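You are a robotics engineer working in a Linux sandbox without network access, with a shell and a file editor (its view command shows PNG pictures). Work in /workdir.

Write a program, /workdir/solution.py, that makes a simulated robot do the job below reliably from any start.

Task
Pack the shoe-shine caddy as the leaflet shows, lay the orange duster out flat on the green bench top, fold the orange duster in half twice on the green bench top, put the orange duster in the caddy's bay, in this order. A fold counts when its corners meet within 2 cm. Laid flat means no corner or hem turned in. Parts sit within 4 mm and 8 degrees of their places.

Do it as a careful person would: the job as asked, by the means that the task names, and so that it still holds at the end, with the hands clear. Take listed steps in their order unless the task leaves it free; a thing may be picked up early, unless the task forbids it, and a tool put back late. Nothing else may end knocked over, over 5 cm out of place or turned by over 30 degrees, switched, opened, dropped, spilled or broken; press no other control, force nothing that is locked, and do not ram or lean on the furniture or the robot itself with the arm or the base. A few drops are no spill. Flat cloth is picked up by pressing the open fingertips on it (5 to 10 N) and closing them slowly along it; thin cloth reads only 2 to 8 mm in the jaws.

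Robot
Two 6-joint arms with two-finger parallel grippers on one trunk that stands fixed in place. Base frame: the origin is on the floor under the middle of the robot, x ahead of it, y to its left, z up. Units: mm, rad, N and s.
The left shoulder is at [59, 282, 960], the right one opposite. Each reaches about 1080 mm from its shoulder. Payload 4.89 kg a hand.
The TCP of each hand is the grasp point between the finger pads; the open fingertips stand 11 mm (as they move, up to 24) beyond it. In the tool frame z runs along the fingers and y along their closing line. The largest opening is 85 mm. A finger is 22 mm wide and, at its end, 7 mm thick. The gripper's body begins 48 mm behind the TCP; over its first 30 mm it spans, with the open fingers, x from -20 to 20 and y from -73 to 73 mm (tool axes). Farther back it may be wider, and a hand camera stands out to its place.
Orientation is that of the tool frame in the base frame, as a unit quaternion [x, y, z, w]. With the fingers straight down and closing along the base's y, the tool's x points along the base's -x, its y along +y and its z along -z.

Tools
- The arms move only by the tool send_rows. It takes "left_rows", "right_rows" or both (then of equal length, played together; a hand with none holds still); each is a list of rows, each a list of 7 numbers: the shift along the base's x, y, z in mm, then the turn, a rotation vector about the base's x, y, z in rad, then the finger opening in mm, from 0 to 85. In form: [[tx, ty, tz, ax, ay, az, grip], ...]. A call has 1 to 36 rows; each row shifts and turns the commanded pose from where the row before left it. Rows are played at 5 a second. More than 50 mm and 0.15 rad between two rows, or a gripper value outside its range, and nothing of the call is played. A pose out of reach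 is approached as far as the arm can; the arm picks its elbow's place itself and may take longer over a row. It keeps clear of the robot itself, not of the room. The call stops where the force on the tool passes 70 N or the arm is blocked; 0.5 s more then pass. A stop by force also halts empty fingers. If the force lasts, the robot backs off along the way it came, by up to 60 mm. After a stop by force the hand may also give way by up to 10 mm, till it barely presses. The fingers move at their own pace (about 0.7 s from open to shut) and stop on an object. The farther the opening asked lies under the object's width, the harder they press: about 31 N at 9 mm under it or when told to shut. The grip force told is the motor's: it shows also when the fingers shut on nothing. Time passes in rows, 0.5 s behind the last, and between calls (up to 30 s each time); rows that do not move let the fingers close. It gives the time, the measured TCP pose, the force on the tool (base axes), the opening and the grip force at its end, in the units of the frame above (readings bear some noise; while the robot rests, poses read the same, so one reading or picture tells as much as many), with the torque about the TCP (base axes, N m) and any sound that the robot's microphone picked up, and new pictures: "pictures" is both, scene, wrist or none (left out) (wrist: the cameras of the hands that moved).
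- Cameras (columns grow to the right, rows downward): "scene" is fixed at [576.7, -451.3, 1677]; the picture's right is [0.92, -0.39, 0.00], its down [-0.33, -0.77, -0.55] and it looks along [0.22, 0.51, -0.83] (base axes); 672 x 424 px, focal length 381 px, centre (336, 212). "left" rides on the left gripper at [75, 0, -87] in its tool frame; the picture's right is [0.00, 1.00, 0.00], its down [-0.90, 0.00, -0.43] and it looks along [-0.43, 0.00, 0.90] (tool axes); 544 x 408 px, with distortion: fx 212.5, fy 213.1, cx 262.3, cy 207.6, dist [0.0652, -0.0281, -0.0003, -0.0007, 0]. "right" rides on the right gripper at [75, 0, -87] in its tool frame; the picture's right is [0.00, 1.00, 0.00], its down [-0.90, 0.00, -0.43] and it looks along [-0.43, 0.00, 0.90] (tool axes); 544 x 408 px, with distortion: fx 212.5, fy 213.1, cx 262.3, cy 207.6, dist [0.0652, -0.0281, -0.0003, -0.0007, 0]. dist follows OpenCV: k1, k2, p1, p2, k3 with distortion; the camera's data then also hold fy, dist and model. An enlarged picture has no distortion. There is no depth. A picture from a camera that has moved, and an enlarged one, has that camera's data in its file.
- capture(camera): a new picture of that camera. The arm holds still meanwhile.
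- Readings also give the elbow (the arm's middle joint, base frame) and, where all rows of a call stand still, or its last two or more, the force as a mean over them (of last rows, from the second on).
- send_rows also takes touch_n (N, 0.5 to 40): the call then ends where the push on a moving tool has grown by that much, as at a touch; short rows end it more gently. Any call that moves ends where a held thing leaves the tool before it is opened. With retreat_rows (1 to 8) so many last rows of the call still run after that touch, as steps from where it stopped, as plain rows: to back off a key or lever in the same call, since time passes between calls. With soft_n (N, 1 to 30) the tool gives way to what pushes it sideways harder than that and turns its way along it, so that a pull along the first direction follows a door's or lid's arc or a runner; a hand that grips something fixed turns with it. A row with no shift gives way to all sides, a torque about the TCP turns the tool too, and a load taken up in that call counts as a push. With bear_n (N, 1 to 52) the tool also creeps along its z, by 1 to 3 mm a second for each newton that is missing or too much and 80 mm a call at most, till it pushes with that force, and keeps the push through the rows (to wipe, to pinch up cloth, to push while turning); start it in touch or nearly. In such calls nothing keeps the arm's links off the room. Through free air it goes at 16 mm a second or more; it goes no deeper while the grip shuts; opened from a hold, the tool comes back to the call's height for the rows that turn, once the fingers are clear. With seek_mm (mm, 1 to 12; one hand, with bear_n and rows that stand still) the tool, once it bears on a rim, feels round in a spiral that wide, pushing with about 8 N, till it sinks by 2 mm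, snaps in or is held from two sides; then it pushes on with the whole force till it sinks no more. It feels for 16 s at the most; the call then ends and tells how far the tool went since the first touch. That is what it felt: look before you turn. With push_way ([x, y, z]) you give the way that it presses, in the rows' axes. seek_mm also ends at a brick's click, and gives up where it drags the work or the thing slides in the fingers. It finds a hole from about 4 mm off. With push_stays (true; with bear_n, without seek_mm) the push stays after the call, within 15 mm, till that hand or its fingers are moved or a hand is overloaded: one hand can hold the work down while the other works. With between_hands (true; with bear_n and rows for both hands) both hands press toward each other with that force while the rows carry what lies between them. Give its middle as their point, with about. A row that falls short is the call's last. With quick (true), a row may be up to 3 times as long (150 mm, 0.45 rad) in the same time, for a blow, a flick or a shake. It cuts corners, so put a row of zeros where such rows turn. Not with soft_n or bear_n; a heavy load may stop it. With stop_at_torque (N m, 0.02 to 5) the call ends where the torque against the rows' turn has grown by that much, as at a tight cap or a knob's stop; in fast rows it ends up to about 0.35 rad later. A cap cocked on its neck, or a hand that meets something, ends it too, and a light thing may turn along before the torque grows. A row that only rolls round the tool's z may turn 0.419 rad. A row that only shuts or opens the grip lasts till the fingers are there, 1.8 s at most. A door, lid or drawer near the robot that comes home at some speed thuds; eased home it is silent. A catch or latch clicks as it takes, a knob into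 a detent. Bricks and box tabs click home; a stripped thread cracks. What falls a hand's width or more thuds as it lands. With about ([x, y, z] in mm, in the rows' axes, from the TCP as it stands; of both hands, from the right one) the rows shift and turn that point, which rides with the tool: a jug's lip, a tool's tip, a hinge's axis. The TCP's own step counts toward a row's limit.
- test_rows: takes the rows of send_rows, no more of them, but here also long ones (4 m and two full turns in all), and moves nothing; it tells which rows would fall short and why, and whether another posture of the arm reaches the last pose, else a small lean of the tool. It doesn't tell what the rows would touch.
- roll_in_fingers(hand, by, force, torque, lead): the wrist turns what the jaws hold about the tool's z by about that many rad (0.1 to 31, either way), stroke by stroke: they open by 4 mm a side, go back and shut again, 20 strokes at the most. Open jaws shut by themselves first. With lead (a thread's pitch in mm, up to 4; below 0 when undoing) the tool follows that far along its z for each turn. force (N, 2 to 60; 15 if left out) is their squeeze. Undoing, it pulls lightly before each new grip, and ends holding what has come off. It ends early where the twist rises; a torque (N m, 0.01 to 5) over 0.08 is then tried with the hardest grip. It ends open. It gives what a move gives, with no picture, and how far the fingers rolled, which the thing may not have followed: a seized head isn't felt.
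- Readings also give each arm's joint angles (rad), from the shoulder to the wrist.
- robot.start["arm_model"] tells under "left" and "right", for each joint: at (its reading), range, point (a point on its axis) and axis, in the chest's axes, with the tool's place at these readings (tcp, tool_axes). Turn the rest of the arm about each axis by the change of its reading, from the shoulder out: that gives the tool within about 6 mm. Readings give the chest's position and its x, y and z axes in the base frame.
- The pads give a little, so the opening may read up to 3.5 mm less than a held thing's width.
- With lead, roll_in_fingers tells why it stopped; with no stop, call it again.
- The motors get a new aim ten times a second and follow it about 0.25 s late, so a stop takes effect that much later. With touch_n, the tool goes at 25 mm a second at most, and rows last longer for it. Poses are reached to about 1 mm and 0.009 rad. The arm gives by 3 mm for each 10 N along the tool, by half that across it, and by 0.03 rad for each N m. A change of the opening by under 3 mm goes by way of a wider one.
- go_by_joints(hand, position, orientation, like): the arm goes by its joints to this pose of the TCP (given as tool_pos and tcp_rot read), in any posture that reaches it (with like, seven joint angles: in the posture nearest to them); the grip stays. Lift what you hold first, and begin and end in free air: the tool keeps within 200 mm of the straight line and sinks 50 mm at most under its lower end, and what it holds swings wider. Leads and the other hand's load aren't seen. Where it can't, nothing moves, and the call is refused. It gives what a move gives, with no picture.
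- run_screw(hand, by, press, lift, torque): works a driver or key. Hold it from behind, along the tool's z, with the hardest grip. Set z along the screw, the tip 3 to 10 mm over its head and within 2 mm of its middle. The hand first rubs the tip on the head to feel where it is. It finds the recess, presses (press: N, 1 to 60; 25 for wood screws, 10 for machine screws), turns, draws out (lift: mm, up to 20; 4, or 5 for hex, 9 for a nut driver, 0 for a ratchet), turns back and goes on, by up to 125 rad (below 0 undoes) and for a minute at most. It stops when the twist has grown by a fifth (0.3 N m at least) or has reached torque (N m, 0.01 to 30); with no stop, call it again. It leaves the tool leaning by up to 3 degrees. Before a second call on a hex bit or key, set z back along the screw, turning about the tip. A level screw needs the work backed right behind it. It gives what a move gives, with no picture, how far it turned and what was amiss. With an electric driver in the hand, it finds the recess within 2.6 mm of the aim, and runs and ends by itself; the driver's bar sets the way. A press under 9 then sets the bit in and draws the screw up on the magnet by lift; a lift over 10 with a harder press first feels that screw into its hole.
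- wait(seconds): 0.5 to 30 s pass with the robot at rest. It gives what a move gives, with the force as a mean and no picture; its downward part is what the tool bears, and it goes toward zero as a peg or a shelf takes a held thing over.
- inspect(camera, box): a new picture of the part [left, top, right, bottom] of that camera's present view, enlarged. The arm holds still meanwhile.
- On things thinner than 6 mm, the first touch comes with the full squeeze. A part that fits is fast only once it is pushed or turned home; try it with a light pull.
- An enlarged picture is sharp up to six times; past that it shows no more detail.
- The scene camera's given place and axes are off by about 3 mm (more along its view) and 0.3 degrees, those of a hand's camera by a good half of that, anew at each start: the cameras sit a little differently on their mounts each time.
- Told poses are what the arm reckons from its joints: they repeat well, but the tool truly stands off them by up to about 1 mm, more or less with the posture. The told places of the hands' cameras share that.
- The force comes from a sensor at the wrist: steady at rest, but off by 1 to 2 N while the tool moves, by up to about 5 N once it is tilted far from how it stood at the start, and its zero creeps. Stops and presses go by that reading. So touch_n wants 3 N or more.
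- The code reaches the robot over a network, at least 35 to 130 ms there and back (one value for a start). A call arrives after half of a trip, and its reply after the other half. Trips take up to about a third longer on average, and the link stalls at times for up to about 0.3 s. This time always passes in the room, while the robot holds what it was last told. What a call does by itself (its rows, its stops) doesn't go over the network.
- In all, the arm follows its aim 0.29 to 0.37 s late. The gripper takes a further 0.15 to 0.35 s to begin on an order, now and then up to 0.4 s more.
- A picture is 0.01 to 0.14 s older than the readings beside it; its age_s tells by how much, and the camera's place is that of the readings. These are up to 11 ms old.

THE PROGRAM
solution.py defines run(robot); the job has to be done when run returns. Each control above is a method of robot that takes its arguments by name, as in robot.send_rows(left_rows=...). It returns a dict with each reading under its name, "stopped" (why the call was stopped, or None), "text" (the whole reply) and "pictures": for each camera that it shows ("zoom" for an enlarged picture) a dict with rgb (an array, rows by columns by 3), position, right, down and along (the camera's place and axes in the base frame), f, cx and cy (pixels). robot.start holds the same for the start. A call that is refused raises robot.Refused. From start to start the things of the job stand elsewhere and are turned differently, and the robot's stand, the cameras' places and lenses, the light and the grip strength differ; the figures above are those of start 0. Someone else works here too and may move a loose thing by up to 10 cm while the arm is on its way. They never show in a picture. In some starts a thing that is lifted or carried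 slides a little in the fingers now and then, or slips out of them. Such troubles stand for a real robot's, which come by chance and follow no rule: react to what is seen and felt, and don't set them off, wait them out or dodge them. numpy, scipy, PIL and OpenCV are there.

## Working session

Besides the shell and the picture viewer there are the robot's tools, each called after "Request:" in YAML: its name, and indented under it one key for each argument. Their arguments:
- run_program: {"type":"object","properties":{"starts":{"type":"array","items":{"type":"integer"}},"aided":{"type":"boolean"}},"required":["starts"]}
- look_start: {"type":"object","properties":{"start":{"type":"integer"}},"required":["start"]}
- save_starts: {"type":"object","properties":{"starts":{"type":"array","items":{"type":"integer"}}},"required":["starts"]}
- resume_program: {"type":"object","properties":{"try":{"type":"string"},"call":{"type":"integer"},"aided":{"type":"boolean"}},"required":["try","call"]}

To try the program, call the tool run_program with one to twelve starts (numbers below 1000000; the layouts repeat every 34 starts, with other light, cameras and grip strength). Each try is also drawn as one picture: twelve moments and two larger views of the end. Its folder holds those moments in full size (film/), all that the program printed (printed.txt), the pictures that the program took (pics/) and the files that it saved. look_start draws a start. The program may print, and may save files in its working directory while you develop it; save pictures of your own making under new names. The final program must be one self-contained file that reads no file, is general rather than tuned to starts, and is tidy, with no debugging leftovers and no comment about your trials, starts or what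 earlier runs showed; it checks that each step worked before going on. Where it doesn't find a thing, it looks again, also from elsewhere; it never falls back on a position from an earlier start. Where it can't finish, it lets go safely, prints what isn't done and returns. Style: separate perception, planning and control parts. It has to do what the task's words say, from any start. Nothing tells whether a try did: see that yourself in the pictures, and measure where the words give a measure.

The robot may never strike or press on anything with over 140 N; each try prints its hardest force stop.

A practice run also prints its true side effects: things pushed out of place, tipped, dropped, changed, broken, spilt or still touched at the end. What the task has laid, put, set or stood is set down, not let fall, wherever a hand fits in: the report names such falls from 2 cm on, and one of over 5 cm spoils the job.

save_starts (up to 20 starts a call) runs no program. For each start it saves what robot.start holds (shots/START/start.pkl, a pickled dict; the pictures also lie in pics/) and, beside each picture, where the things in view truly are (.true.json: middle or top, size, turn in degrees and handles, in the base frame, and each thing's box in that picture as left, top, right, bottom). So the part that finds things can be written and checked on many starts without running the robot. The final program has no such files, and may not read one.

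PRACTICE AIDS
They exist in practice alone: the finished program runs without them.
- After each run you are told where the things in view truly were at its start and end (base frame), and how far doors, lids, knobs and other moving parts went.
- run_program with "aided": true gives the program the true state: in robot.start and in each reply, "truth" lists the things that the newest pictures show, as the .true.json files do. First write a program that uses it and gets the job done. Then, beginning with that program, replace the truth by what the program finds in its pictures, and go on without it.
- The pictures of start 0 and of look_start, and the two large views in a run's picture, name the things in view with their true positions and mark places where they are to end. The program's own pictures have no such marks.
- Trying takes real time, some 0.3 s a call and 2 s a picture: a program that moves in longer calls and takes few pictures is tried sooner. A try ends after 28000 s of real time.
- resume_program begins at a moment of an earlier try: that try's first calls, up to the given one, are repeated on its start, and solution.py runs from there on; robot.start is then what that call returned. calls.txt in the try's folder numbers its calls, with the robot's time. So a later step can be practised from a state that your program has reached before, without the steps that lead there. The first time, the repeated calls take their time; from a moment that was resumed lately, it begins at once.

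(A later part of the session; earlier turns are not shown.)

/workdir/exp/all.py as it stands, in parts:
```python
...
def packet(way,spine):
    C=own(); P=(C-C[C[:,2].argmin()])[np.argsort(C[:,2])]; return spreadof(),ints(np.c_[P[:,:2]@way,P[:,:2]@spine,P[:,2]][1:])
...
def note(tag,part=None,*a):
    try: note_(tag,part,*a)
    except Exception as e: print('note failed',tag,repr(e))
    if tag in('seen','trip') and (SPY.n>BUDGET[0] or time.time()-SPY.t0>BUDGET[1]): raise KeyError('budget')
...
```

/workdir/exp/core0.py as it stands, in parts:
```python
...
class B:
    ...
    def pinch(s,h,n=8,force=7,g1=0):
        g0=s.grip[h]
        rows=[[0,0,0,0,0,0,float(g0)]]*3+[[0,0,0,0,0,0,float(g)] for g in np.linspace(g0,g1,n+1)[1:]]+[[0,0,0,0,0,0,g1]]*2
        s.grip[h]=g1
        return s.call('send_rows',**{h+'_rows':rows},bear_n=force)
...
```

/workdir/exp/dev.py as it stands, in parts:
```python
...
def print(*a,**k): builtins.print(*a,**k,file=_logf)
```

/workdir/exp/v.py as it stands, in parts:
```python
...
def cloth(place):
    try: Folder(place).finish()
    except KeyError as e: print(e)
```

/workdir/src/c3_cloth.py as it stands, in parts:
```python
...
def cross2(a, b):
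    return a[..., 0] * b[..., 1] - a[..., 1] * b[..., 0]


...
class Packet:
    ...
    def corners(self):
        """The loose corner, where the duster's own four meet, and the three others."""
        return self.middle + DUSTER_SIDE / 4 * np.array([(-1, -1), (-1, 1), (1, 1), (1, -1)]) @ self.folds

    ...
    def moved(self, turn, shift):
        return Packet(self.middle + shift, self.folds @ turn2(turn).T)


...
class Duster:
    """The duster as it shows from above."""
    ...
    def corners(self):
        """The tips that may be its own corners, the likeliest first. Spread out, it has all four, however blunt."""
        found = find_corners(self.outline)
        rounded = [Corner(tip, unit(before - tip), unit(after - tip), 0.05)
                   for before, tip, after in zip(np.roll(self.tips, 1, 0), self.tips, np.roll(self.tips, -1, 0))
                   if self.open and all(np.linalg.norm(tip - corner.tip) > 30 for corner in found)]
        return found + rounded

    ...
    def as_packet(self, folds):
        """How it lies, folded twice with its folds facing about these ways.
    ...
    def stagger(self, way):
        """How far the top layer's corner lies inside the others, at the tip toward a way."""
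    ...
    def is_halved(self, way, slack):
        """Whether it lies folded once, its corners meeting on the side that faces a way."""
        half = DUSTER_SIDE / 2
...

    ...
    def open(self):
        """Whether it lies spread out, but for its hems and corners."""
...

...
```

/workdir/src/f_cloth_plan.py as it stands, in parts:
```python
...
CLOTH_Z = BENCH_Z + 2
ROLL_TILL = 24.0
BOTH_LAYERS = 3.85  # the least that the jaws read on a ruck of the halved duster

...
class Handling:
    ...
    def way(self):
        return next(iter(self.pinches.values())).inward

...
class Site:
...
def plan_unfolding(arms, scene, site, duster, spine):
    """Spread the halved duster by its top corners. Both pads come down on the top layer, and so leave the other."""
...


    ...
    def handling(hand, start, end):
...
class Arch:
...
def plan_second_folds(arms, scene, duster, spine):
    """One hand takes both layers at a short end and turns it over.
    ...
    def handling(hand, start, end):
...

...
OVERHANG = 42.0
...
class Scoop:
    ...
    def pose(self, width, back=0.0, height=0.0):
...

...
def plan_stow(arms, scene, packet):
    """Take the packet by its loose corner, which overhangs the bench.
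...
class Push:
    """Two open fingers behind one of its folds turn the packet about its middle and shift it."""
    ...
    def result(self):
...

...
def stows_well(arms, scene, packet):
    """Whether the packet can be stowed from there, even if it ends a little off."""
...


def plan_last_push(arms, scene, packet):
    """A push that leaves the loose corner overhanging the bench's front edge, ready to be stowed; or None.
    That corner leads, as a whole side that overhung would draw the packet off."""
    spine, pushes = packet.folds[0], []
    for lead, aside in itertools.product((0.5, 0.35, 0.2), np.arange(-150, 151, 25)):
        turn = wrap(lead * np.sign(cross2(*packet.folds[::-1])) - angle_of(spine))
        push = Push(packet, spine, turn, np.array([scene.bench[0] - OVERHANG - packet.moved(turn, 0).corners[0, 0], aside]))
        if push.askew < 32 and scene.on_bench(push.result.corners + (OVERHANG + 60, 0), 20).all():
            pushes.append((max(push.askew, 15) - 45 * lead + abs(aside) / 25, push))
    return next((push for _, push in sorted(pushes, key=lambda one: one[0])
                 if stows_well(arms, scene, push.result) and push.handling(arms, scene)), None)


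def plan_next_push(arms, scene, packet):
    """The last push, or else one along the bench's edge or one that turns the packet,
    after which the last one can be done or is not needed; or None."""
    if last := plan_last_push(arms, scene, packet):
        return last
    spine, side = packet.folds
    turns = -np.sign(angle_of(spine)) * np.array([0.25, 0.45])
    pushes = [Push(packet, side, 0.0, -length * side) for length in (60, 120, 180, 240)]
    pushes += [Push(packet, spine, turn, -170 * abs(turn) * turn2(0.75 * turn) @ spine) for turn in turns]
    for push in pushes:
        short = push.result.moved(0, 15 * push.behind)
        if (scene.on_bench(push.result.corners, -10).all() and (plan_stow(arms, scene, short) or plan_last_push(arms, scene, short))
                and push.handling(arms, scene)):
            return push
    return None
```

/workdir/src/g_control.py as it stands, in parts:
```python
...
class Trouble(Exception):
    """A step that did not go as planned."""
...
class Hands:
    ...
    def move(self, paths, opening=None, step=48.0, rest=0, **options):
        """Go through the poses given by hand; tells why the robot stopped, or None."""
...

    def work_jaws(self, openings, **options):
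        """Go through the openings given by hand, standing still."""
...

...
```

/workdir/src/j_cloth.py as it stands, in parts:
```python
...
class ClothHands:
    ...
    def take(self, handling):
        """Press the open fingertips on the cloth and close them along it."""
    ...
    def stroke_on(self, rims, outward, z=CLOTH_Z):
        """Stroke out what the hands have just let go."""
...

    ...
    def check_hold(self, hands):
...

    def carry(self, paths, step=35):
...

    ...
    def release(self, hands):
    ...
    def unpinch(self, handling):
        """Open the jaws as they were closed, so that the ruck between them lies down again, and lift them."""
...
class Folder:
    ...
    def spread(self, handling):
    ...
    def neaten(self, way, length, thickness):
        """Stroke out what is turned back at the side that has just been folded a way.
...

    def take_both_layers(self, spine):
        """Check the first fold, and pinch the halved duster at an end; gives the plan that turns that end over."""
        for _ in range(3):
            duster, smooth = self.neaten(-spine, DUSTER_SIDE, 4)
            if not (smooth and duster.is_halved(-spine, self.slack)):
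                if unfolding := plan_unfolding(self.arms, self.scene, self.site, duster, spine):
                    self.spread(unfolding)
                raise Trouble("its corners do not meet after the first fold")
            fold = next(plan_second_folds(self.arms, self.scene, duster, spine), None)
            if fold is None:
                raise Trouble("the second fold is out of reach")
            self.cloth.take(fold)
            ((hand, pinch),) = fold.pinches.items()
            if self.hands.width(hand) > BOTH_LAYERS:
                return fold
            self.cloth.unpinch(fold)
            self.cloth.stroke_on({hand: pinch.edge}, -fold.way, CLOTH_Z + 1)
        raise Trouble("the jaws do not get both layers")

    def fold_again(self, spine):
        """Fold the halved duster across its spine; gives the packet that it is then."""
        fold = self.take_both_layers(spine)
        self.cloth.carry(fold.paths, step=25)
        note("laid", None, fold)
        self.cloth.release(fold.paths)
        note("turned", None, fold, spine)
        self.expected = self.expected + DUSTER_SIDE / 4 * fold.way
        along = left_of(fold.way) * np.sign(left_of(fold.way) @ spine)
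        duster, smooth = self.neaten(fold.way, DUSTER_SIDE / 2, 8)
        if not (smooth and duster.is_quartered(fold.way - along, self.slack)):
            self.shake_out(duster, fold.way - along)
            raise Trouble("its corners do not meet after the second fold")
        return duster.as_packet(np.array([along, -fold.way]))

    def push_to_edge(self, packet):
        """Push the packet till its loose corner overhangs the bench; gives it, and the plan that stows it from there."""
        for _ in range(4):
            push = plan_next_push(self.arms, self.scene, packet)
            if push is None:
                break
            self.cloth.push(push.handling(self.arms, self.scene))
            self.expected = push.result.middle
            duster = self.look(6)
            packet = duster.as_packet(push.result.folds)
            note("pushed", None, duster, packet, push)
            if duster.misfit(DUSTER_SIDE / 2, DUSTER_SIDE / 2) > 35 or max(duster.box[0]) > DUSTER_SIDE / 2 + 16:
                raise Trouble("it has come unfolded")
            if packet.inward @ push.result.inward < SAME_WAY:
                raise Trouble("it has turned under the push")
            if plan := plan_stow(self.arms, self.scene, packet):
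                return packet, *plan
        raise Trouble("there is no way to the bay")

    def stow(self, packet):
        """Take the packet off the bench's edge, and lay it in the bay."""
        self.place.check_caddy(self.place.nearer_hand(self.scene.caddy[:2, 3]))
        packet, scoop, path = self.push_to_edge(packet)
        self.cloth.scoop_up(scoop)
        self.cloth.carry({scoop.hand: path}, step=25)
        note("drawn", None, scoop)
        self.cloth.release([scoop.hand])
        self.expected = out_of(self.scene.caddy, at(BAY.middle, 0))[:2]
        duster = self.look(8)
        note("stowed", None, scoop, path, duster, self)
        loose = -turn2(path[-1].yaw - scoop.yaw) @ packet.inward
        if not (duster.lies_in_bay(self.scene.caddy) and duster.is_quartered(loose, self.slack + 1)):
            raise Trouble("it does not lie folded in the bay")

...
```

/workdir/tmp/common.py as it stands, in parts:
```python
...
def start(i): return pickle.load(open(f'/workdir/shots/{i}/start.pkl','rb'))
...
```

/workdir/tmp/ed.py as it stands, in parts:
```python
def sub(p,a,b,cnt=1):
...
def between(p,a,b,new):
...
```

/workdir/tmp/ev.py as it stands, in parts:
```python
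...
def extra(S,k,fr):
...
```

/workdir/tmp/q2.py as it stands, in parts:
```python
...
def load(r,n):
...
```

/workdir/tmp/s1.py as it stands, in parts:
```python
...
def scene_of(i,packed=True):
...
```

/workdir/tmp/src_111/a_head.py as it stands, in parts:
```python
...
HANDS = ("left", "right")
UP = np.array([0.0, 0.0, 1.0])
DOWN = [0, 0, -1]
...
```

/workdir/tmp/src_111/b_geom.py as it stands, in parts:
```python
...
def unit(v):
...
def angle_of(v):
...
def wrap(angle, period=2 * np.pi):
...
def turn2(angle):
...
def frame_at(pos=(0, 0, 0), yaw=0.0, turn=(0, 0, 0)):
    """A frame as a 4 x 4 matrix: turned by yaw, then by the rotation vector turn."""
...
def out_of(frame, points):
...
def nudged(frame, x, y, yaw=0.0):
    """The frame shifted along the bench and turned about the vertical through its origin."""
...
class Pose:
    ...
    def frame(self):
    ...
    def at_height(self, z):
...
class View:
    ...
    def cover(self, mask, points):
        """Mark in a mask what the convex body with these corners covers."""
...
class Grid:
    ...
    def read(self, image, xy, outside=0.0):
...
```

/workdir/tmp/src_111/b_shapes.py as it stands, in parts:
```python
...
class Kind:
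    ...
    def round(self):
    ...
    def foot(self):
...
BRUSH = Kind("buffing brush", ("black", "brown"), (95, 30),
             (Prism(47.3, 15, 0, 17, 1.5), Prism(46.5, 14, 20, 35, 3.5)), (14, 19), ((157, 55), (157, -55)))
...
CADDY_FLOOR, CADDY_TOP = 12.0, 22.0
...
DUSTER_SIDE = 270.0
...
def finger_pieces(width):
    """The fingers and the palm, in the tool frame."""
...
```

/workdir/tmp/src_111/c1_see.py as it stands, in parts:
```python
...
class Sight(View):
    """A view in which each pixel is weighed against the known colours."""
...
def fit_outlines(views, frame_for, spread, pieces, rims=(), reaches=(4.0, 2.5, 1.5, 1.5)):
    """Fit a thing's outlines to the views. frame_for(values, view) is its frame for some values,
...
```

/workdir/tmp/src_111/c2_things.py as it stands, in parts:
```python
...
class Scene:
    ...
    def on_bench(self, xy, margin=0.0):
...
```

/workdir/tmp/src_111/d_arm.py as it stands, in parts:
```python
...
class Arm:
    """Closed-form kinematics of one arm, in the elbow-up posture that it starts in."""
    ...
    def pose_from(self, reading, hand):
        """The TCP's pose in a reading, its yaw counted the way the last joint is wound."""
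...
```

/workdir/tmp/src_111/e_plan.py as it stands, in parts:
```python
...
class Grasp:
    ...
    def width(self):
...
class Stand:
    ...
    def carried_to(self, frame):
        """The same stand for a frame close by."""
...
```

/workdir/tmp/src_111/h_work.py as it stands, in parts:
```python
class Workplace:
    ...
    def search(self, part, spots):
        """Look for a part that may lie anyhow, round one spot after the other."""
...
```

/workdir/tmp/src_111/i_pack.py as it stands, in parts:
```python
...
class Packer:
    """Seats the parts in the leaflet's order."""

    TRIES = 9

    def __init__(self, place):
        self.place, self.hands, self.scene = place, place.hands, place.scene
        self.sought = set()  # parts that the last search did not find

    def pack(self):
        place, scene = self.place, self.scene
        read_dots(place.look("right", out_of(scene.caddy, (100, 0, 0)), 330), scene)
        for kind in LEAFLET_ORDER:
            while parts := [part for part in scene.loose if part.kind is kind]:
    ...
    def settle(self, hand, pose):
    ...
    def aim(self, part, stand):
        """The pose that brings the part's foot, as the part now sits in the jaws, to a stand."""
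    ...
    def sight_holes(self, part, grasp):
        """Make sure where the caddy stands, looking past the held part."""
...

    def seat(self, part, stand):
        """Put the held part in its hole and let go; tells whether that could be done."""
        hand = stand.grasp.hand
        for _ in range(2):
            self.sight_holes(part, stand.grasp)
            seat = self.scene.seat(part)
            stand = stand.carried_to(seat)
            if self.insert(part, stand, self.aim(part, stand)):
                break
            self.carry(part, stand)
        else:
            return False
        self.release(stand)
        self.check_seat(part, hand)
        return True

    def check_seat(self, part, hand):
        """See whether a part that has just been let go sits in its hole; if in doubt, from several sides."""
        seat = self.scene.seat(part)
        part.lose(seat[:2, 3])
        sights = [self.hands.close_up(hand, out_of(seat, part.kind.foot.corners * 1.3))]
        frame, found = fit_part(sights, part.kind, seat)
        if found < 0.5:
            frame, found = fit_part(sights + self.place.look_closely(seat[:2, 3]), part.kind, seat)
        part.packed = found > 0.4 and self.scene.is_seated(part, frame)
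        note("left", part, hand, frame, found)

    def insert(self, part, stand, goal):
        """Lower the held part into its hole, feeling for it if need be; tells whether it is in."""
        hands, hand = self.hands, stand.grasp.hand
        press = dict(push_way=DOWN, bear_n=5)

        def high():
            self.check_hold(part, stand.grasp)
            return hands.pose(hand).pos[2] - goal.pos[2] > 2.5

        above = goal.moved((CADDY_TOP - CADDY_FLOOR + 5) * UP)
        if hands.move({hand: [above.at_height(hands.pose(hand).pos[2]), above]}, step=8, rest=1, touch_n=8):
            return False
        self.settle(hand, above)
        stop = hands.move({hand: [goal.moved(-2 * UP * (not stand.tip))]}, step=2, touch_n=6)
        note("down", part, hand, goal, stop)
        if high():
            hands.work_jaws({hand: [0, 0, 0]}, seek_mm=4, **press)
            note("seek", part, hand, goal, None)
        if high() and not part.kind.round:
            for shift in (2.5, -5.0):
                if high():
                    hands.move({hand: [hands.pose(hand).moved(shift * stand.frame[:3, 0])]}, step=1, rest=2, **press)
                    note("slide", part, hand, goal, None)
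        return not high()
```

```bash
cd /workdir; cat src/g_control.py; cat src/c1_see.py; cat tmp/pv.py; cat tmp/s1.py | head -30; grep -n "BRUSH\|HOLE_PLAY" src/b_shapes.py; cat exp/dev.py
```

```text
# ======================================================================================
# Control
# ======================================================================================

class Trouble(Exception):
    """A step that did not go as planned."""


class NoWay(Trouble):
    """A move that was not begun, as nothing clear leads there."""


class Hands:
    """Moves the two hands along straight lines between poses and keeps their readings."""

    ROWS_A_CALL = 36

    def __init__(self, robot):
        self.robot = robot
        self.reading = robot.start
        self.arms = {hand: Arm(robot.start, hand) for hand in HANDS}
        self.mounts = {}
        self.opening = {hand: 0.0 if self.squeeze(hand) > 5 else min(self.width(hand), 85.0)
                        for hand in HANDS}

    @property
    def clock(self):
        return self.reading["clock"]

    def pose(self, hand):
        return self.arms[hand].pose_from(self.reading, hand)

    def width(self, hand):
        return self.reading[hand + "_gripper_width"]

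    def squeeze(self, hand):
        return self.reading[hand + "_gripper_force"]

    def holds(self, hand):
        """Whether the jaws are shut on something."""
        return self.opening[hand] == 0 and self.width(hand) > 0.8

    def force(self, hand):
        return np.array(self.reading.get(hand + "_mean force", self.reading[hand + "_force"]))

    def send(self, rows, **options):
        """Play rows given by hand; tells why the robot stopped, or None."""
        count = len(next(iter(rows.values())))
        for first in range(0, count, self.ROWS_A_CALL):
            part = {hand + "_rows": np.round(some[first:first + self.ROWS_A_CALL], 4).tolist()
                    for hand, some in rows.items()}
            self.reading = self.robot.send_rows(**part, **options)
            for hand in rows:
                self.opening[hand] = part[hand + "_rows"][-1][6]
            if self.reading["stopped"]:
                return self.reading["stopped"]
        return None

    def rows_along(self, paths, opening, step, rest):
        """Rows that take each hand through its poses, all hands in step."""
        poses = {hand: [self.pose(hand)] for hand in paths}
        for goals in zip(*paths.values()):
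            legs = {hand: (poses[hand][-1], goal) for hand, goal in zip(paths, goals)}
            count = max(max(np.linalg.norm(b.pos - a.pos) / step, a.turn_to(b) / 0.14)
                        for a, b in legs.values())
            count = max(1, int(np.ceil(count)))
            for hand, (a, b) in legs.items():
                poses[hand] += [a.toward(b, (i + 1) / count) for i in range(count)]
        rows = {}
        for hand, line in poses.items():
            grip = opening.get(hand, self.opening[hand])
            line = line + [line[-1]] * rest
            rows[hand] = np.array([[*(b.pos - a.pos), *Rotation.from_matrix(b.rot @ a.rot.T).as_rotvec(), grip]
                                   for a, b in zip(line, line[1:])])
        return rows

    def move(self, paths, opening=None, step=48.0, rest=0, **options):
        """Go through the poses given by hand; tells why the robot stopped, or None."""
        return self.send(self.rows_along(paths, opening or {}, step, rest), **options)

    def work_jaws(self, openings, **options):
        """Go through the openings given by hand, standing still."""
        return self.send({hand: np.array([[0, 0, 0, 0, 0, 0, w] for w in widths], float)
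                          for hand, widths in openings.items()}, **options)

    def sight(self, hand, box=None):
        """What a hand's camera shows, all of it or a box enlarged."""
        if box is None:
            picture = self.robot.capture(camera=hand)["pictures"][hand]
        else:
            picture = self.robot.inspect(camera=hand, box=[int(v) for v in box])["pictures"]["zoom"]
        sight = Sight(picture, self.mounts.get(hand, np.eye(4)))
        for piece in finger_pieces(self.width(hand)):
            sight.cover(sight.hidden, out_of(self.pose(hand).frame, piece.corners))
        return sight

    def close_up(self, hand, points):
        """An enlarged sight that takes in these points."""
        lens = self.robot.start["pictures"][hand]
        start = self.arms[hand].pose_from(self.robot.start, hand)
        view = View(lens)
        pixels = view.project(out_of(start.frame, into(self.pose(hand).frame, points)))
        low, high = np.clip([pixels.min(0), pixels.max(0)], 0, view.size)
        size = view.size * np.clip(((high - low) / view.size).max(), 0.2, 1.0)
        corner = np.clip((low + high - size) / 2, 0, view.size - size)
        return self.sight(hand, [*corner, *(corner + size)])


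# ======================================================================================
# Perception: colours and outlines
# ======================================================================================

EDGE_CONTRAST = 0.035


class Sight(View):
    """A view in which each pixel is weighed against the known colours."""

    @cached_property
    def tones(self):
        """Each pixel in the measures of COLOURS."""
        rgb = cv2.GaussianBlur(self.rgb.astype(np.float32), (0, 0), 0.7)
        red, green, blue = np.moveaxis(rgb, -1, 0)
        bench = (green > 1.1 * red) & (green > 1.06 * blue) & (green > 35)
        base = np.median(rgb[bench], 0) if bench.mean() > 0.01 else np.array([100.0, 125.0, 97.0])
        logs = np.log(rgb + 8) - np.log(base + 8)
        return np.dstack([logs.mean(2), logs[..., 0] - logs[..., 1], logs[..., 2] - logs[..., 1]]
                         ).astype(np.float32)

    @cached_property
    def likeness(self):
        """For each known colour, how surely each pixel is of it, from 0 to 1."""
        odds = {name: np.exp(-0.5 * colour_misfit(self.tones, name)) for name in COLOURS}
        total = sum(odds.values()) + 1e-3
        return {name: (odd / total).astype(np.float32) for name, odd in odds.items()}


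def colour_misfit(tones, name):
    """How ill tones fit a colour that shade may darken and gloss may take part of the way to cream."""
    matt = np.float32(COLOURS[name])
    slack = 0.07 + 0.11 * np.hypot(*matt[1:])
    misfits = []
    for gloss in (0.0,) if name in ("wood", "cream", "orange") else (0.0, 0.25, 0.5):
        light, red, blue = np.moveaxis(tones - matt - gloss * (np.float32(COLOURS["cream"]) - matt), -1, 0)
        misfits.append((light / np.where(light < 0, 0.45, 0.3)) ** 2
                       + (red ** 2 + blue ** 2) / slack ** 2 + 2 * gloss)
    return np.minimum.reduce(misfits)


def colour_map(sights, points, colour):
    """How surely the points are of a colour in every sight that shows them; NaN where none does."""
    maps = [np.where(sight.shows(points), sight.sample(sight.likeness[colour], points), np.nan)
            for sight in sights]
    return np.fmin.reduce(maps)


def top_map(sights, points, colour):
    """How surely the points lie on something of a colour. Gloss only adds light, so the colour is
    judged in the sight that shows each point darkest."""
    lights = np.array([np.where(sight.shows(points), sight.sample(sight.tones[..., 0], points), np.inf)
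                       for sight in sights])
    colours = np.array([colour_map([sight], points, colour) for sight in sights])
    bare = np.fmax.reduce([colour_map([sight], points, "green") for sight in sights])
    return (1 - bare) * np.take_along_axis(colours, lights.argmin(0)[None], 0)[0]


def search_shape(shown, grid, shape, yaws, allowed=True):
    """Where a flat shape best fills a colour map and its surroundings don't: score, place, yaw."""
    reach = int((np.hypot(shape.half_length, shape.half_width) + 6 * grid.step) / grid.step)
    offsets = (np.stack(np.indices((2 * reach + 1,) * 2), -1) - reach) * grid.step
    seen, shown = np.isfinite(shown).astype(np.float32), np.nan_to_num(shown).astype(np.float32)

    def mean_over(kernel):
        kernel = (kernel / kernel.sum()).astype(np.float32)
        total, share = (cv2.filter2D(image, -1, kernel, borderType=cv2.BORDER_CONSTANT)
                        for image in (shown, seen))
        return total / np.maximum(share, 0.7)

    best = (-1.0, None, 0.0)
    for yaw in yaws:
        beyond = shape.side_distance(offsets @ turn2(yaw)) / grid.step
        score = np.where(allowed, mean_over(beyond < -0.5) - mean_over((beyond > 1) & (beyond < 5)), -1.0)
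        cell = np.unravel_index(score.argmax(), score.shape)
        if score[cell] > best[0]:
            best = (float(score[cell]), grid.place(cell), yaw)
    return best


def line_points(view, frame, corners, hidden):
    """Points along the convex outline of some corners, and its outward normals in the picture."""
    pixels = view.project(out_of(frame, corners))
    hull = cv2.convexHull(pixels.astype(np.float32), returnPoints=False)[:, 0]
    ends = np.roll(hull, -1)
    sides = pixels[ends] - pixels[hull]
    lengths = np.linalg.norm(sides, axis=1)
    run = np.r_[0, np.cumsum(lengths)]
    marks = np.arange(0.5, run[-1], max(4.0, run[-1] / 160))
    side = np.searchsorted(run, marks) - 1
    share = ((marks - run[side]) / lengths[side])[:, None]
    points = corners[hull[side]] * (1 - share) + corners[ends[side]] * share
    normals = sides[side, ::-1] * [1, -1] / lengths[side, None]
    shown = view.shows(out_of(frame, points), hidden)
    return points[shown], normals[shown]


def outline_points(view, frame, pieces, hidden, rims=()):
    """What the view should show of a thing's outlines: those of its pieces and of some flat rims."""
    lines = [line_points(view, frame, rim, hidden) for rim in rims]
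    hidden = hidden.copy()
    eye = into(frame, view.origin)
    for piece in sorted(pieces, key=lambda piece: piece.distance(eye)):
        lines.append(line_points(view, frame, piece.corners, hidden))
        view.cover(hidden, out_of(frame, piece.corners))
    return [np.vstack(column) for column in zip(*lines)]


def nearest_edges(view, places, normals, reach):
    """The pixels where the colour changes most, up to reach mm along each normal; mm a pixel; and whether
    that change is an edge's."""
    scale = np.maximum((places - view.origin) @ view.axes[2], 1.0) / view.focal[0]
    steps = np.linspace(-1, 1, 41)
    probes = steps * (reach / scale + 1.0)[:, None]
    pixels = (view.project(places)[:, None] + probes[..., None] * normals[:, None]).astype(np.float32)
    roots = cv2.GaussianBlur(np.sqrt(view.rgb.astype(np.float32) + 8), (0, 0), 0.9)
    change = np.gradient(cv2.remap(roots, pixels[..., 0], pixels[..., 1], cv2.INTER_CUBIC), axis=1)
    change = ndimage.gaussian_filter1d(change, 1.5, axis=1)
    strength = np.abs(change.mean(2)) + 3 * change.std(2)
    best = (strength * (1 - 0.5 * steps ** 2)).argmax(1)
    return pixels[np.arange(len(best)), best], scale, strength.max(1) > EDGE_CONTRAST


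def fit_outlines(views, frame_for, spread, pieces, rims=(), reaches=(4.0, 2.5, 1.5, 1.5)):
    """Fit a thing's outlines to the views. frame_for(values, view) is its frame for some values,
    which are expected within spread of zero. Gives the values and the share of outline found."""
    values, spread = np.zeros(len(spread)), np.array(spread, float)
    for reach in reaches:
        found = []
        for view in views:
            frame = frame_for(values, view)
            points, normals = outline_points(view, frame, pieces, view.hidden, rims)
            if len(points):
                found.append((view, points, normals, *nearest_edges(view, out_of(frame, points), normals, reach)))
        if sum(len(one[1]) for one in found) < 15:
            return values, 0.0

        def gaps(values):
            return np.concatenate([np.sum((view.project(out_of(frame_for(values, view), points)) - pixels)
                                          * normals, 1) * scale for view, points, normals, pixels, scale, _ in found])

        def misfits(values):
            gap = gaps(values) / (0.3 * reach)
            return np.r_[0.5 * np.sign(gap) * np.sqrt(np.log1p(gap ** 2)), values / spread]

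        values = optimize.least_squares(misfits, values, x_scale=spread, max_nfev=20).x
    scales, clear = (np.concatenate([one[column] for one in found]) for column in (4, 5))
    return values, float(np.mean(clear & (np.abs(gaps(values)) < np.maximum(scales, 0.8))))
from common import *
exec(load_src('a','b','c'))
ims=[]
for spec in sys.argv[3:]:
    r,ns=spec.split(':'); d=f'/workdir/runs/{r}'; ns=[int(x) for x in ns.split(',')]
    L={n:p for n,c,p,t in pickle.load(open(d+'/log.pkl','rb')) if c=='zoom' and n in ns}
    for n in ns:
        im=L[n]['rgb']; w=int(sys.argv[2]); ims.append(cv2.resize(im,(w,int(w*im.shape[0]/im.shape[1]))))
sheet(ims,int(sys.argv[1]))
from common import *
import time,pl1
exec(load_src())
np.set_printoptions(precision=2,suppress=True,linewidth=200)
def scene_of(i,packed=True):
    T=pl1.true_scene(i); sc=Scene([Part(k,c,q.frame,q.hole,packed=packed) for (k,c),q in zip([(k,c) for k in LEAFLET_ORDER for c in k.colours],T.parts)],T.caddy,T.bench-(5,0))
    sc.leaflet=[(f,Prism(**{k:getattr(p,k) for k in('half_length','half_width','low','high','rounding','middle')})) for f,p in T.leaflet]; return sc
def rect(c,yaw,a,b):
    r=Prism(a/2,b/2,0,0).rim(0)[:,:2]; r=np.linspace(r,np.roll(r,-1,0),200,endpoint=False).transpose(1,0,2).reshape(-1,2); return Duster(c+r@turn2(yaw).T,True)
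if __name__=='__main__':
  for i in map(int,sys.argv[1:]):
    sc=scene_of(i); s=start(i); arms={h:Arm(s,h) for h in HANDS}; t0=time.time()
    d={**truth(i),**truth(i+34)}['orange duster']; site=next(find_sites(arms,sc,np.array(d['centre'][:2])),None); t1=time.time()
    out=f"{i} {(sc.bench+BENCH_SIZE/2).astype(int)} site {site.middle-sc.caddy[:2,3]} {site.yaw}"
    h=plan_fold(arms,sc,rect(site.middle,site.yaw,270,270),0)
    if h:
        w=h.pinches['left'].inward; out+=f" f1 way {w} cost {h.cost:.1f}"; c=site.middle+w*67
        h=plan_fold(arms,sc,rect(c,angle_of(w),138,270),1)
    if h:
        (hand,p),=h.pinches.items(); out+=f" f2 {hand} {p.inward} {h.cost:.1f}"; c=c+p.inward*67
        h=plan_stow(arms,sc,rect(c,angle_of(w),138,138),-p.inward)
    if h: out+=f" stow {list(h.grips)} {h.cost:.1f}"
    print(out,f'{t1-t0:.0f}s {time.time()-t1:.0f}s',flush=True)
64:BRUSH = Kind("buffing brush", ("black", "brown"), (95, 30),
75:LEAFLET_ORDER = (BRUSH, POT, DAUBER, TIN)
77:BRUSH_ON_ITS_SIDE = Kind("buffing brush", (), (95, 35), (Prism(47.3, 17.5, 0, 29.5, 2),), (9,), ())
78:BRUSH_ON_ITS_BACK = Kind("buffing brush", (), (95, 30), (Prism(47.3, 15, 0, 35, 2),), (14,), ())
82:HOLE_PLAY = 1.0

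# ---------------- dev helpers ----------------
import time, pickle, os
START=int(os.getcwd().split("start")[-1]) if "start" in os.getcwd() else 0
class Spy:
    """wraps the robot: logs calls, keeps truth and pictures"""
    def __init__(s,robot,verbose=True):
        s._r=robot; s.start=robot.start; s.Refused=robot.Refused; s.n=0; s.t0=time.time(); s.log=[]; s.hist=[]; s.verbose=verbose
        s.truth={t['name']:t for t in robot.start.get('truth',[])}; s.last=robot.start
    def __getattr__(s,name):
        f=getattr(s._r,name)
        def call(**k):
            r=f(**k); s.n+=1
            if 'left_tool_pos' in r: s.last=r
            s.hist.append((s.n,name,k,{a:b for a,b in r.items() if a!='pictures'}))
            s.truth.update({t['name']:t for t in r.get('truth',[])})
            for c,p in (r.get('pictures') or {}).items(): s.log.append((s.n,c,p,r.get('truth')))
            known=('left_','right_','clock','chest','left joints allow','right joints allow')
            extra=[l for l in r['text'].split('\n') if not l.startswith(known) and 'of its own' not in l and l.strip()]
            extra=[l for l in extra if 'changed by as much' not in l and 'stops so far' not in l and 'hardest press' not in l]
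            if extra and s.verbose and name not in('capture','inspect'): print('      call',s.n,name,'|'.join(extra)[:75])
            return r
        return call
    def save(s): pickle.dump(s.log,open('log.pkl','wb')); pickle.dump(s.hist,open('hist.pkl','wb'))
    def show(s,tag,*hs):
        l=s.last; print(f"[{s.n} t={l['clock']} real={time.time()-s.t0:.0f}]",tag,*[f"{h[0].upper()} {l[h+'_tool_pos']} F{l[h+'_force']} w{l[h+'_gripper_width']} gf{l[h+'_gripper_force']}" for h in hs])
    def duster(s,quiet=False):
        d=s.truth.get('orange duster')
        if d and not quiet:
            C=np.array(d['own_corners']); print('     duster own',C.astype(int).tolist(),'sides',np.linalg.norm(C-np.roll(C,-1,0),axis=1).astype(int).tolist(),'top',d['top_z'],'open',d['lies_open'])
        return d
_logf=open('dev.txt','a',buffering=1)
import builtins
def print(*a,**k): builtins.print(*a,**k,file=_logf)
```

```bash
cd /workdir; sed -n 60,68p src/b_shapes.py; cat > tmp/b1.py <<'E'
from s1 import *
import re,glob
def fit_seated(sights, kind, seat):
    def fit_from(tilt):
        def frame_for(values, _=None):
            pitch = tilt + values[3]
            return nudged(seat, *values[:3]) @ frame_at(abs(pitch) * kind.foot.half_length * UP, turn=(0, pitch, 0))
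        values, found = fit_outlines(sights, frame_for, (6, 6, 0.15, 1e-4), kind.pieces)
        return frame_for(values), found
    return [fit_from(t) for t in (0,0.125,-0.125)]
for d in sorted(glob.glob('/workdir/runs/112_*')+glob.glob('/workdir/runs/10*_*')):
    try: txt=open(d+'/dev.txt').read()
    except: continue
    ms=re.findall(r'\[(\d+) \d+ r\d+\] left (\w+) buffing brush packed \w+ found (\S+).*tilt (\d+)',txt)
    if not ms: continue
    try: L=pickle.load(open(d+'/log.pkl','rb')); Hh={x[0]:x for x in pickle.load(open(d+'/hist.pkl','rb'))}; X=pickle.load(open(d+'/extra.pkl','rb'))
    except Exception as e: print(d,e); continue
    k=int(d.split('start')[1]); s=start(k%34)
    for n,col,f,tl in ms:
        n=int(n); _,c,p,T=[x for x in L if x[0]==n][0]; hand=Hh[n][2]['camera']; T={t['name']:t for t in T}
        mount=[x for x in X if x[0]<n][-1][4]; rd=[Hh[i][3] for i in range(n-3,n+1) if 'left_tool_pos' in Hh[i][3]][-1]
        sg=Sight(p,mount); pose=Arm(s,hand).pose_from(rd,hand)
        for piece in finger_pieces(rd[hand+'_gripper_width']): sg.cover(sg.hidden,out_of(pose.frame,piece.corners))
        t=T[col+' buffing brush']; seat=frame_at((*t['centre'][:2],752),np.pi/2)
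        print(d[-12:],n,f,tl,[f'{x[1]:.2f}' for x in fit_seated([sg],BRUSH,seat)],flush=True)
E
cd tmp; timeout 100 python3 b1.py
```

```text
    def width_at(self, grip):
        return 2 * max(piece.half_width for piece in self.bulk if piece.high > grip)


BRUSH = Kind("buffing brush", ("black", "brown"), (95, 30),
             (Prism(47.3, 15, 0, 17, 1.5), Prism(46.5, 14, 20, 35, 3.5)), (14, 19), ((157, 55), (157, -55)))
POT = Kind("cream pot", ("blue", "red"), (36, 36),
           (Prism.disc(16.5, 0.5, 10), Prism.disc(17.3, 10, 28), Prism.disc(17.7, 35, 46.5)), (22, 33),
           ((102, 86), (102, -86)), (10, 28, "cream"))
112_start340 59 0.83 0 ['0.83', '0.77', '0.69']
112_start340 99 0.85 0 ['0.86', '0.70', '0.57']
112_start348 47 0.80 0 ['0.81', '0.65', '0.62']
112_start348 66 0.54 7 ['0.54', '0.76', '0.78']
112_start354 62 0.78 0 ['0.78', '0.69', '0.82']
112_start354 78 0.71 0 ['0.68', '0.89', '0.81']
112_start355 47 0.75 0 ['0.76', '0.68', '0.59']
112_start355 64 0.74 0 ['0.72', '0.74', '0.89']
112_start356 51 0.67 0 ['0.62', '0.73', '0.74']
112_start356 68 0.83 0 ['0.83', '0.81', '0.79']
112_start358 49 0.59 0 ['0.56', '0.69', '0.55']
112_start358 66 0.81 0 ['0.84', '0.63', '0.62']
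112_start359 55 0.68 0 ['0.68', '0.85', '0.78']
112_start359 74 0.81 0 ['0.81', '0.71', '0.75']
```

```bash
cd /workdir/tmp; cat > q4.py <<'E'
from s1 import *
r,n=341,179
d0=f'/workdir/runs/112_start{r}'; S={x[0]:x for x in pickle.load(open(d0+'/seen.pkl','rb'))}
s=start(r%34); sc=scene_of(r%34); arms={h:Arm(s,h) for h in HANDS}; d=Duster(S[n][1]); C=np.array(S[n][2]['own_corners'])
loose=unit(C[C[:,2].argmin(),:2]-d.middle); f=np.array([turn2(np.pi/4)@-loose,turn2(-np.pi/4)@-loose]); f=f[np.argsort(-f[:,0])]
pk=d.as_packet(f); print('bench',sc.bench,'caddy',sc.caddy[:2,3],'mid',pk.middle,'folds',pk.folds,'corners',pk.corners)
t0=time.time(); p=plan_next_push(arms,sc,pk); print(p and (p.turn,p.shift),time.time()-t0)
spine=pk.folds[0]
for lead in (0.5,0.35,0.2):
  o=''
  for aside in np.arange(-150,151,25):
    turn = wrap(lead * np.sign(cross2(*pk.folds[::-1])) - angle_of(spine))
    push = Push(pk, spine, turn, np.array([sc.bench[0] - OVERHANG - pk.moved(turn, 0).corners[0, 0], aside]))
    o+=f' {push.askew:.0f}'
    if push.askew<45: o+='B'*bool(sc.on_bench(push.result.corners + (OVERHANG + 60, 0), 20).all())+'S'*bool(plan_stow(arms,sc,push.result))+'W'*stows_well(arms,sc,push.result)+'H'*bool(push.handling(arms,sc))
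  print(lead,f'turn {turn:.2f}',push.shift[0].round(),o,flush=True)
side=pk.folds[1]
for l in (60,120,180,240):
    push=Push(pk,side,0.0,-l*side); short=push.result.moved(0,15*push.behind)
    print(l,sc.on_bench(push.result.corners,-10).all(),bool(plan_stow(arms,sc,short)),bool(plan_last_push(arms,sc,short)),bool(push.handling(arms,sc)))
E
timeout 200 python3 q4.py
```

```text
bench [ 270. -695.] caddy [ 495. -110.] mid [511.21 411.75] folds [[ 0.77 -0.63]
 [-0.63 -0.77]] corners [[501.84 506.75]
 [416.21 402.38]
 [520.58 316.75]
 [606.21 421.12]]
None 0.046274423599243164
0.5 turn 1.19 -192.0  364 261 197 153 121 96 77 62 49 56 74 96 123
0.35 turn 1.04 -197.0  335 244 186 145 115 92 74 59 47 41BH 54 68 84
0.2 turn 0.89 -204.0  304 226 174 137 109 88 71 57 45 35BH 39BSH 49 60
60 True False False True
120 True False False True
180 True False False True
240 True False False True
```

```bash
cd /workdir; python3 - <<'E'
import re,glob
rows=[]
for d in glob.glob('runs/1[01]?_*'):
    if int(d[5:8])<106: continue
    try: L=open(d+'/dev.txt').read().split('\n')
    except: continue
    for i,l in enumerate(L):
        m=re.search(r'\] laid\s+(\S+)',l)
        if m:
            f=None
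            for k in L[i+1:i+12]:
                if k.startswith('FOLD2'): f=k
                elif 'seen' not in k and 'call' not in k: break
            w0=re.search(r'w(\d+\.\d)',L[i-1])
            if f: rows.append((float(w0.group(1)) if w0 else -1,float(m.group(1)),int(re.search(r'SPREAD (\d+)',f).group(1)),f.split()[-1][0]))
for r in sorted(rows): print(*r,end=' | ')
E
```

```text
2.3 2.3 105 F | 3.2 2.4 135 F | 3.2 3.2 34 T | 3.7 3.0 54 F | 4.0 4.0 15 T | 4.3 4.0 23 T | 4.4 4.1 17 T | 4.8 3.2 9 T | 4.8 4.0 13 T | 5.2 4.4 30 F | 5.2 4.4 59 F | 5.3 4.1 42 F | 5.5 4.3 16 T | 5.9 5.2 70 F | 6.0 5.2 27 F | 6.2 5.1 18 T | 6.4 3.5 21 T | 6.4 4.8 22 T | 6.4 5.2 9 T | 6.5 4.8 19 T | 6.5 5.5 25 F | 6.8 5.2 18 T | 6.8 6.1 16 T | 7.2 4.9 69 F | 7.2 6.0 14 T | 7.6 4.4 26 T | 7.9 4.8 86 F | 8.0 4.3 25 F | 8.1 4.3 23 T | 8.3 8.0 18 T | 8.8 4.8 27 F | 11.2 3.5 44 F | 11.5 10.1 31 T | 12.0 11.6 114 F | 12.5 2.8 92 F | 
```

```bash
cd /workdir; grep -n -A16 "def stagger\|def is_quartered\|def is_halved" src/c3_cloth.py | cut -c1-170 | head -70; python3 - <<'E'
import re,glob
for tag in ('FOLD2','STOWED'):
  rows=[]
  for d in glob.glob('runs/1[01]?_*'):
    if int(d[5:8])<104: continue
    try: L=open(d+'/dev.txt').read().split('\n')
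    except: continue
    for l in L:
        m=re.search(tag+r'.*SPREAD (\d+) xy (\d+).* st (-?\d+).* (True|False)$',l)
        if m and int(m.group(3))<32 and (int(m.group(1))<45 or m.group(4)=='True'): rows.append((int(m.group(3)),int(m.group(1)),int(m.group(2)),m.group(4)[0]))
  print(tag,' | '.join(f'st{a} {b}/{c}{t}' for a,b,c,t in sorted(rows)))
E
```

```text
189:    def stagger(self, way):
190-        """How far the top layer's corner lies inside the others, at the tip toward a way."""
191-        side = (self.tips @ way).argmax()
192-        outward = heading(self.yaws[[side, (side + 1) % 4]]).T
193-        near = self.outline[np.linalg.norm(self.outline - self.tips[side], axis=1) < 45]
194-        apex = (near @ outward.T).max(0) @ outward
195-        along, depth, slope = np.meshgrid(np.arange(12, 56, 2), np.arange(46), np.arange(-0.24, 0.25, 0.04), indexing="ij")
196-        lanes = np.stack([along, depth + slope * (along - 6)], -1)
197-        insets = []
198-        for axes in (outward, outward[::-1]):
199-            dark = np.median(self.lines(apex - lanes @ axes), axis=0).max(1)
200-            insets += list(np.flatnonzero((dark == ndimage.maximum_filter1d(dark, 7)) & (dark > 0.02)))
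201-        blunt = -self.inset(apex)
202-        return max(max(insets, default=0) + blunt / 2, 1.8 * blunt)
203-
204:    def is_halved(self, way, slack):
205-        """Whether it lies folded once, its corners meeting on the side that faces a way."""
206-        half = DUSTER_SIDE / 2
207-        return (self.misfit(DUSTER_SIDE, half) < 16 + slack and np.all(np.sort(self.box[0]) < np.add((half + 9, DUSTER_SIDE + 15), slack))
208-                and max(self.stagger(way + side * left_of(way)) for side in (-1, 1)) < 21 + slack)
209-
210:    def is_quartered(self, loose, slack):
211-        """Whether it lies folded twice, its corners meeting at the tip toward `loose`."""
212-        half = DUSTER_SIDE / 2
213-        return self.misfit(half, half) < 25 and max(self.box[0]) < half + 10 + slack and self.stagger(loose) < 17.5 + slack
214-
215-    def lies_in_bay(self, caddy):
216-        return BAY.side_distance(into(caddy, np.c_[self.outline, np.zeros(len(self.outline))])).max() < 4
217-
218-    @property
219-    def compact(self):
220-        """Whether it lies in a small stack, in which a pinch at the edge would take all its layers."""
221-        return self.share < 0.29 and max(self.box[0]) < 160
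222-
223-    @property
224-    def open(self):
225-        """Whether it lies spread out, but for its hems and corners."""
226-        return self.share > 0.78 and self.sides.min() > 0.7 * DUSTER_SIDE and self.sides.max() < DUSTER_SIDE + 25
FOLD2 st4 9/7T | st4 13/9T | st5 87/82T | st7 9/9T | st7 12/12T | st7 16/8T | st7 25/25F | st11 14/8T | st11 14/12T | st11 18/15T | st11 117/116T | st12 14/13T | st12 16/15T | st13 23/23T | st13 25/23F | st13 27/22F | st13 57/52T | st14 19/18T | st14 29/19T | st16 26/17T | st17 15/15T | st17 23/18T | st20 25/25F | st30 41/37F
STOWED st4 11/10T | st4 37/30T | st6 9/8T | st7 23/23T | st8 15/11T | st10 23/16T | st13 17/17T | st13 19/19F | st16 21/19T
```

```bash
cd /workdir; python3 - <<'E'
import re,glob,numpy as np
rows=[]
for d in glob.glob('runs/1[01]?_*'):
    if int(d[5:8])<104: continue
    try: L=open(d+'/dev.txt').read().split('\n')
    except: continue
    for i,l in enumerate(L):
        m=re.match(r'FOLD1 (\[.*?\]) (\[.*?\]) (\[.*?\]) (\[.*?\]) (True|False)$',l)
        if m:
            c,a,b,st=[eval(x) for x in m.groups()[:4]]; g=max(np.linalg.norm(a),np.linalg.norm(b))
            f=[k for k in L[i+1:i+14] if k.startswith('FOLD2')]
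            nxt=L[i+1] if i+1<len(L) else ''
            if max(c)<20 and m.group(5)=='True' and 'pinched' in nxt: rows.append((max(st),int(g),int(re.search(r'SPREAD (\d+)',f[-1]).group(1)) if f else -1))
print(' | '.join(f'st{a} {b}>{c}' for a,b,c in sorted(rows)))
E
grep -h "STOWED SPREAD 37" runs/1*/dev.txt; grep -l "STOWED SPREAD 37" runs/1*/dev.txt
```

```text
st5 10>9 | st5 10>69 | st6 5>25 | st6 13>16 | st7 8>-1 | st7 10>-1 | st7 13>42 | st8 10>-1 | st8 14>69 | st8 21>9 | st9 10>18 | st9 10>26 | st9 10>27 | st9 12>16 | st9 13>92 | st10 14>14 | st10 20>9 | st10 22>-1 | st11 8>15 | st11 19>27 | st12 8>86 | st12 10>23 | st12 15>25 | st13 6>59 | st13 13>27 | st13 26>30 | st14 13>23 | st14 19>70 | st14 21>13 | st15 17>-1 | st15 17>-1 | st15 19>25 | st16 9>19 | st16 17>-1 | st16 17>-1 | st17 11>114 | st19 18>44
STOWED SPREAD 37 xy 30 [[-9, 21, 19], [-16, 24, 22], [-10, 28, 22]] turn -2.1 low 34 wall -4 box [144, 141] mis 3 top 778.0 skew 0 st 4 True True
runs/111_start312/dev.txt
```

```bash
cd /workdir; cp -r src tmp/src_112; cd tmp; python3 - <<'E'
from ed import *
sub('src/c3_cloth.py',"self.stagger(loose) < 17.5 + slack","self.stagger(loose) < 12.8 + 2 * slack")
sub('src/c3_cloth.py',"for side in (-1, 1)) < 21 + slack)","for side in (-1, 1)) < 18.5 + slack)")
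sub('src/j_cloth.py',"self.slack + 1)):","self.slack + 2)):")
sub('src/f_cloth_plan.py','BOTH_LAYERS = 3.85  # the least that the jaws read on a ruck of the halved duster','BOTH_LAYERS = (3.85, 10.5)  # what the jaws read on a neat ruck of the halved duster')
between('src/j_cloth.py','    def take_both_layers','    def fold_again','''    def take_both_layers(self, spine):
        """Check the first fold, and pinch the halved duster at an end; gives the plan that turns that end over."""
        for tries_left in (3, 2, 1, 0):
            duster, smooth = self.neaten(-spine, DUSTER_SIDE, 4)
            if not (tries_left and smooth and duster.is_halved(-spine, self.slack)):
                break
            fold = next(plan_second_folds(self.arms, self.scene, duster, spine), None)
            if fold is None:
                break
            self.cloth.take(fold)
            ((hand, pinch),) = fold.pinches.items()
            if BOTH_LAYERS[0] < self.hands.width(hand) < BOTH_LAYERS[1]:
                return fold
            self.cloth.unpinch(fold)
            self.cloth.stroke_on({hand: pinch.edge}, -fold.way, CLOTH_Z + 1)
        if unfolding := plan_unfolding(self.arms, self.scene, self.site, duster, spine):
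            self.spread(unfolding)
        raise Trouble("after the first fold it does not lie well enough for the second")

''')
between('src/f_cloth_plan.py','def plan_last_push','def plan_next_push','''def plan_last_push(arms, scene, packet, most_askew=32.0, stows=stows_well):
    """A push that leaves the loose corner overhanging the bench's front edge, ready to be stowed; or None.
    That corner leads, as a whole side that overhung would draw the packet off."""
    spine, pushes = packet.folds[0], []
    for lead, aside in itertools.product((0.5, 0.35, 0.2), np.arange(-150, 151, 25)):
        turn = wrap(lead * np.sign(cross2(*packet.folds[::-1])) - angle_of(spine))
        push = Push(packet, spine, turn, np.array([scene.bench[0] - OVERHANG - packet.moved(turn, 0).corners[0, 0], aside]))
        if push.askew < most_askew and scene.on_bench(push.result.corners + (OVERHANG + 60, 0), 20).all():
            pushes.append((max(push.askew, 15) - 45 * lead + abs(aside) / 25, push))
    return next((push for _, push in sorted(pushes, key=lambda one: one[0])
                 if stows(arms, scene, push.result) and push.handling(arms, scene)), None)


''')
sub('src/j_cloth.py',"            push = plan_next_push(self.arms, self.scene, packet)\n","            push = plan_next_push(self.arms, self.scene, packet) or plan_last_push(self.arms, self.scene, packet, 42.0, plan_stow)\n")
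between('src/i_pack.py','    def seat(self','    def check_seat','''    def seat(self, part, stand):
        """Put the held part in its hole and let go; tells whether that could be done."""
        hand = stand.grasp.hand
        for along, across in self.SHIFTS[:2 if part.kind.round else None]:
            self.sight_holes(part, stand.grasp)
            stand = stand.carried_to(self.scene.seat(part))
            if self.insert(part, stand, self.aim(part, stand).moved(stand.frame[:3, :2] @ (along, across))):
                break
            self.carry(part, stand)
        else:
            return False
        self.release(stand)
        self.check_seat(part, hand)
        return True

''')
between('src/i_pack.py','    def insert(self',None,'''    def insert(self, part, stand, goal):
        """Lower the held part into its hole; tells whether it is in. A round part feels for the hole if need be.
        A long one would only tilt in the jaws that way."""
        hands, hand = self.hands, stand.grasp.hand

        def high():
            self.check_hold(part, stand.grasp)
            return hands.pose(hand).pos[2] - goal.pos[2] > 2.5

        above = goal.moved((CADDY_TOP - CADDY_FLOOR + 5) * UP)
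        if hands.move({hand: [above.at_height(hands.pose(hand).pos[2]), above]}, step=8, rest=1, touch_n=8):
            return False
        self.settle(hand, above)
        hands.move({hand: [goal.moved(-2 * UP * (not stand.tip))]}, step=2, touch_n=6)
        note("down", part, hand, goal, None)
        if high() and part.kind.round:
            hands.work_jaws({hand: [0, 0, 0]}, seek_mm=4, push_way=DOWN, bear_n=5)
            note("seek", part, hand, goal, None)
        return not high()
''')
sub('src/i_pack.py',"    TRIES = 9\n","    TRIES = 9\n    SHIFTS = ((0, 0), (0, 0), (1.4, 0), (-1.4, 0), (0, 1.2), (0, -1.2))  # of the aim from try to try: along, across\n")
E
cd ..; grep -n "def carried_to" -A8 src/e_plan.py; grep -n "class Stand" -A22 src/e_plan.py; grep -n "def plan_carry" -A22 src/e_plan.py; grep -h "down .*brush" runs/1[01]*/dev.txt runs/0[89]*/dev.txt 2>/dev/null | sed 's/.*brush//' | awk -F'[][]' '{split($2,a," "); printf "%s ",a[3]}'
```

```text
213:    def carried_to(self, frame):
214-        """The same stand for a frame close by."""
215-        moved = frame @ np.linalg.inv(self.frame) @ self.pose.frame
216-        return replace(self, frame=frame, pose=Pose.from_rot(moved[:3, 3], moved[:3, :3], self.pose.yaw))
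217-
218-
219-def tipped(pose, frame, angle):
220-    """The pose changed so that a brush, instead of sitting at this frame, leans half-way in its slot."""
221-    if not angle:
204:class Stand:
205-    """A hand at a part that stands, to take it up or to let it go."""
206-    grasp: Grasp
207-    frame: np.ndarray
208-    pose: Pose
209-    opening: float
210-    tip: float
211-    cost: float
212-
213-    def carried_to(self, frame):
214-        """The same stand for a frame close by."""
215-        moved = frame @ np.linalg.inv(self.frame) @ self.pose.frame
216-        return replace(self, frame=frame, pose=Pose.from_rot(moved[:3, 3], moved[:3, :3], self.pose.yaw))
217-
218-
219-def tipped(pose, frame, angle):
220-    """The pose changed so that a brush, instead of sitting at this frame, leans half-way in its slot."""
221-    if not angle:
222-        return pose
223-    edge = out_of(frame, (0, -np.sign(angle) * BRUSH.foot.half_width, 0))
224-    lifted = edge + 4 * UP + 0.4 * np.sign(angle) * frame[:3, 1]
225-    turn = frame_at(lifted, turn=angle * frame[:3, 0]) @ frame_at(-edge) @ pose.frame
226-    return Pose.from_rot(turn[:3, 3], turn[:3, :3], pose.yaw)
136:def plan_carry(arm, start, goal, width, obstacles, load):
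137-    """Poses that carry a load from one pose to over another one; or None.
138-    The load stays upright and no higher than needed, so that it could not fall far."""
139-    low = [(frame, piece) for frame, piece in obstacles if piece.high < 100]
140-    leans = [turn2(-pose.yaw) @ pose.lean for pose in (start, goal)]
141-    count = 2 + int(np.linalg.norm(goal.pos - start.pos) / 30 + start.turn_to(goal) / 0.2)
142-
143-    def station(share, pull):
144-        pose = start.toward(goal, share)
145-        xy = pose.pos[:2] + pull * np.sin(np.pi * share) * unit((arm.base - pose.pos)[:2])
146-        pose = Pose(at(xy, min(start.pos[2], goal.pos[2])), pose.yaw, turn2(pose.yaw) @ (leans[0] + share * (leans[1] - leans[0])))
147-        return next((above for above in (pose.moved(rise * UP) for rise in range(20, 170, 10))
148-                     if clearance(arm, above, width, low, load) > 15), None)
149-
150-    def way_with(pull):
151-        poses = list(itertools.takewhile(bool, (station(share, pull) for share in np.linspace(0, 1, count))))
152-        if len(poses) < count:
153-            return None
154-        heights = np.array([pose.pos[2] for pose in poses])
155-        heights[0] = max(heights[0], start.pos[2])
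156-        heights = np.minimum(np.maximum.accumulate(heights), np.maximum.accumulate(heights[::-1])[::-1])
157-        raised = (pose.at_height(z) for pose, z in zip(poses, ndimage.maximum_filter1d(heights, 3)))
158-        way = [high if arm.reaches(high) else pose for high, pose in zip(raised, poses)]
-0.3 -0.4 0.3 9.3 -1.4 -1. 4.3 0. -0.6 -0.3 -0.3 0.4 10.9 2. 0.7 -0.6 -2. 0.8 -1.3 -1.4 -1. 0.2 0.5 -0.8 0.3 0.7 0.2 0.8 0.2 9.2 -2.2 10.5 0.5 -0.2 13.2 -0.2 -0.9 0.9 0.8 0.1 3.5 -0. 7.3 9. 0. 0.9 11.9 5.5 1.7 -0.2 -0. 0.8 11. -0.2 
```

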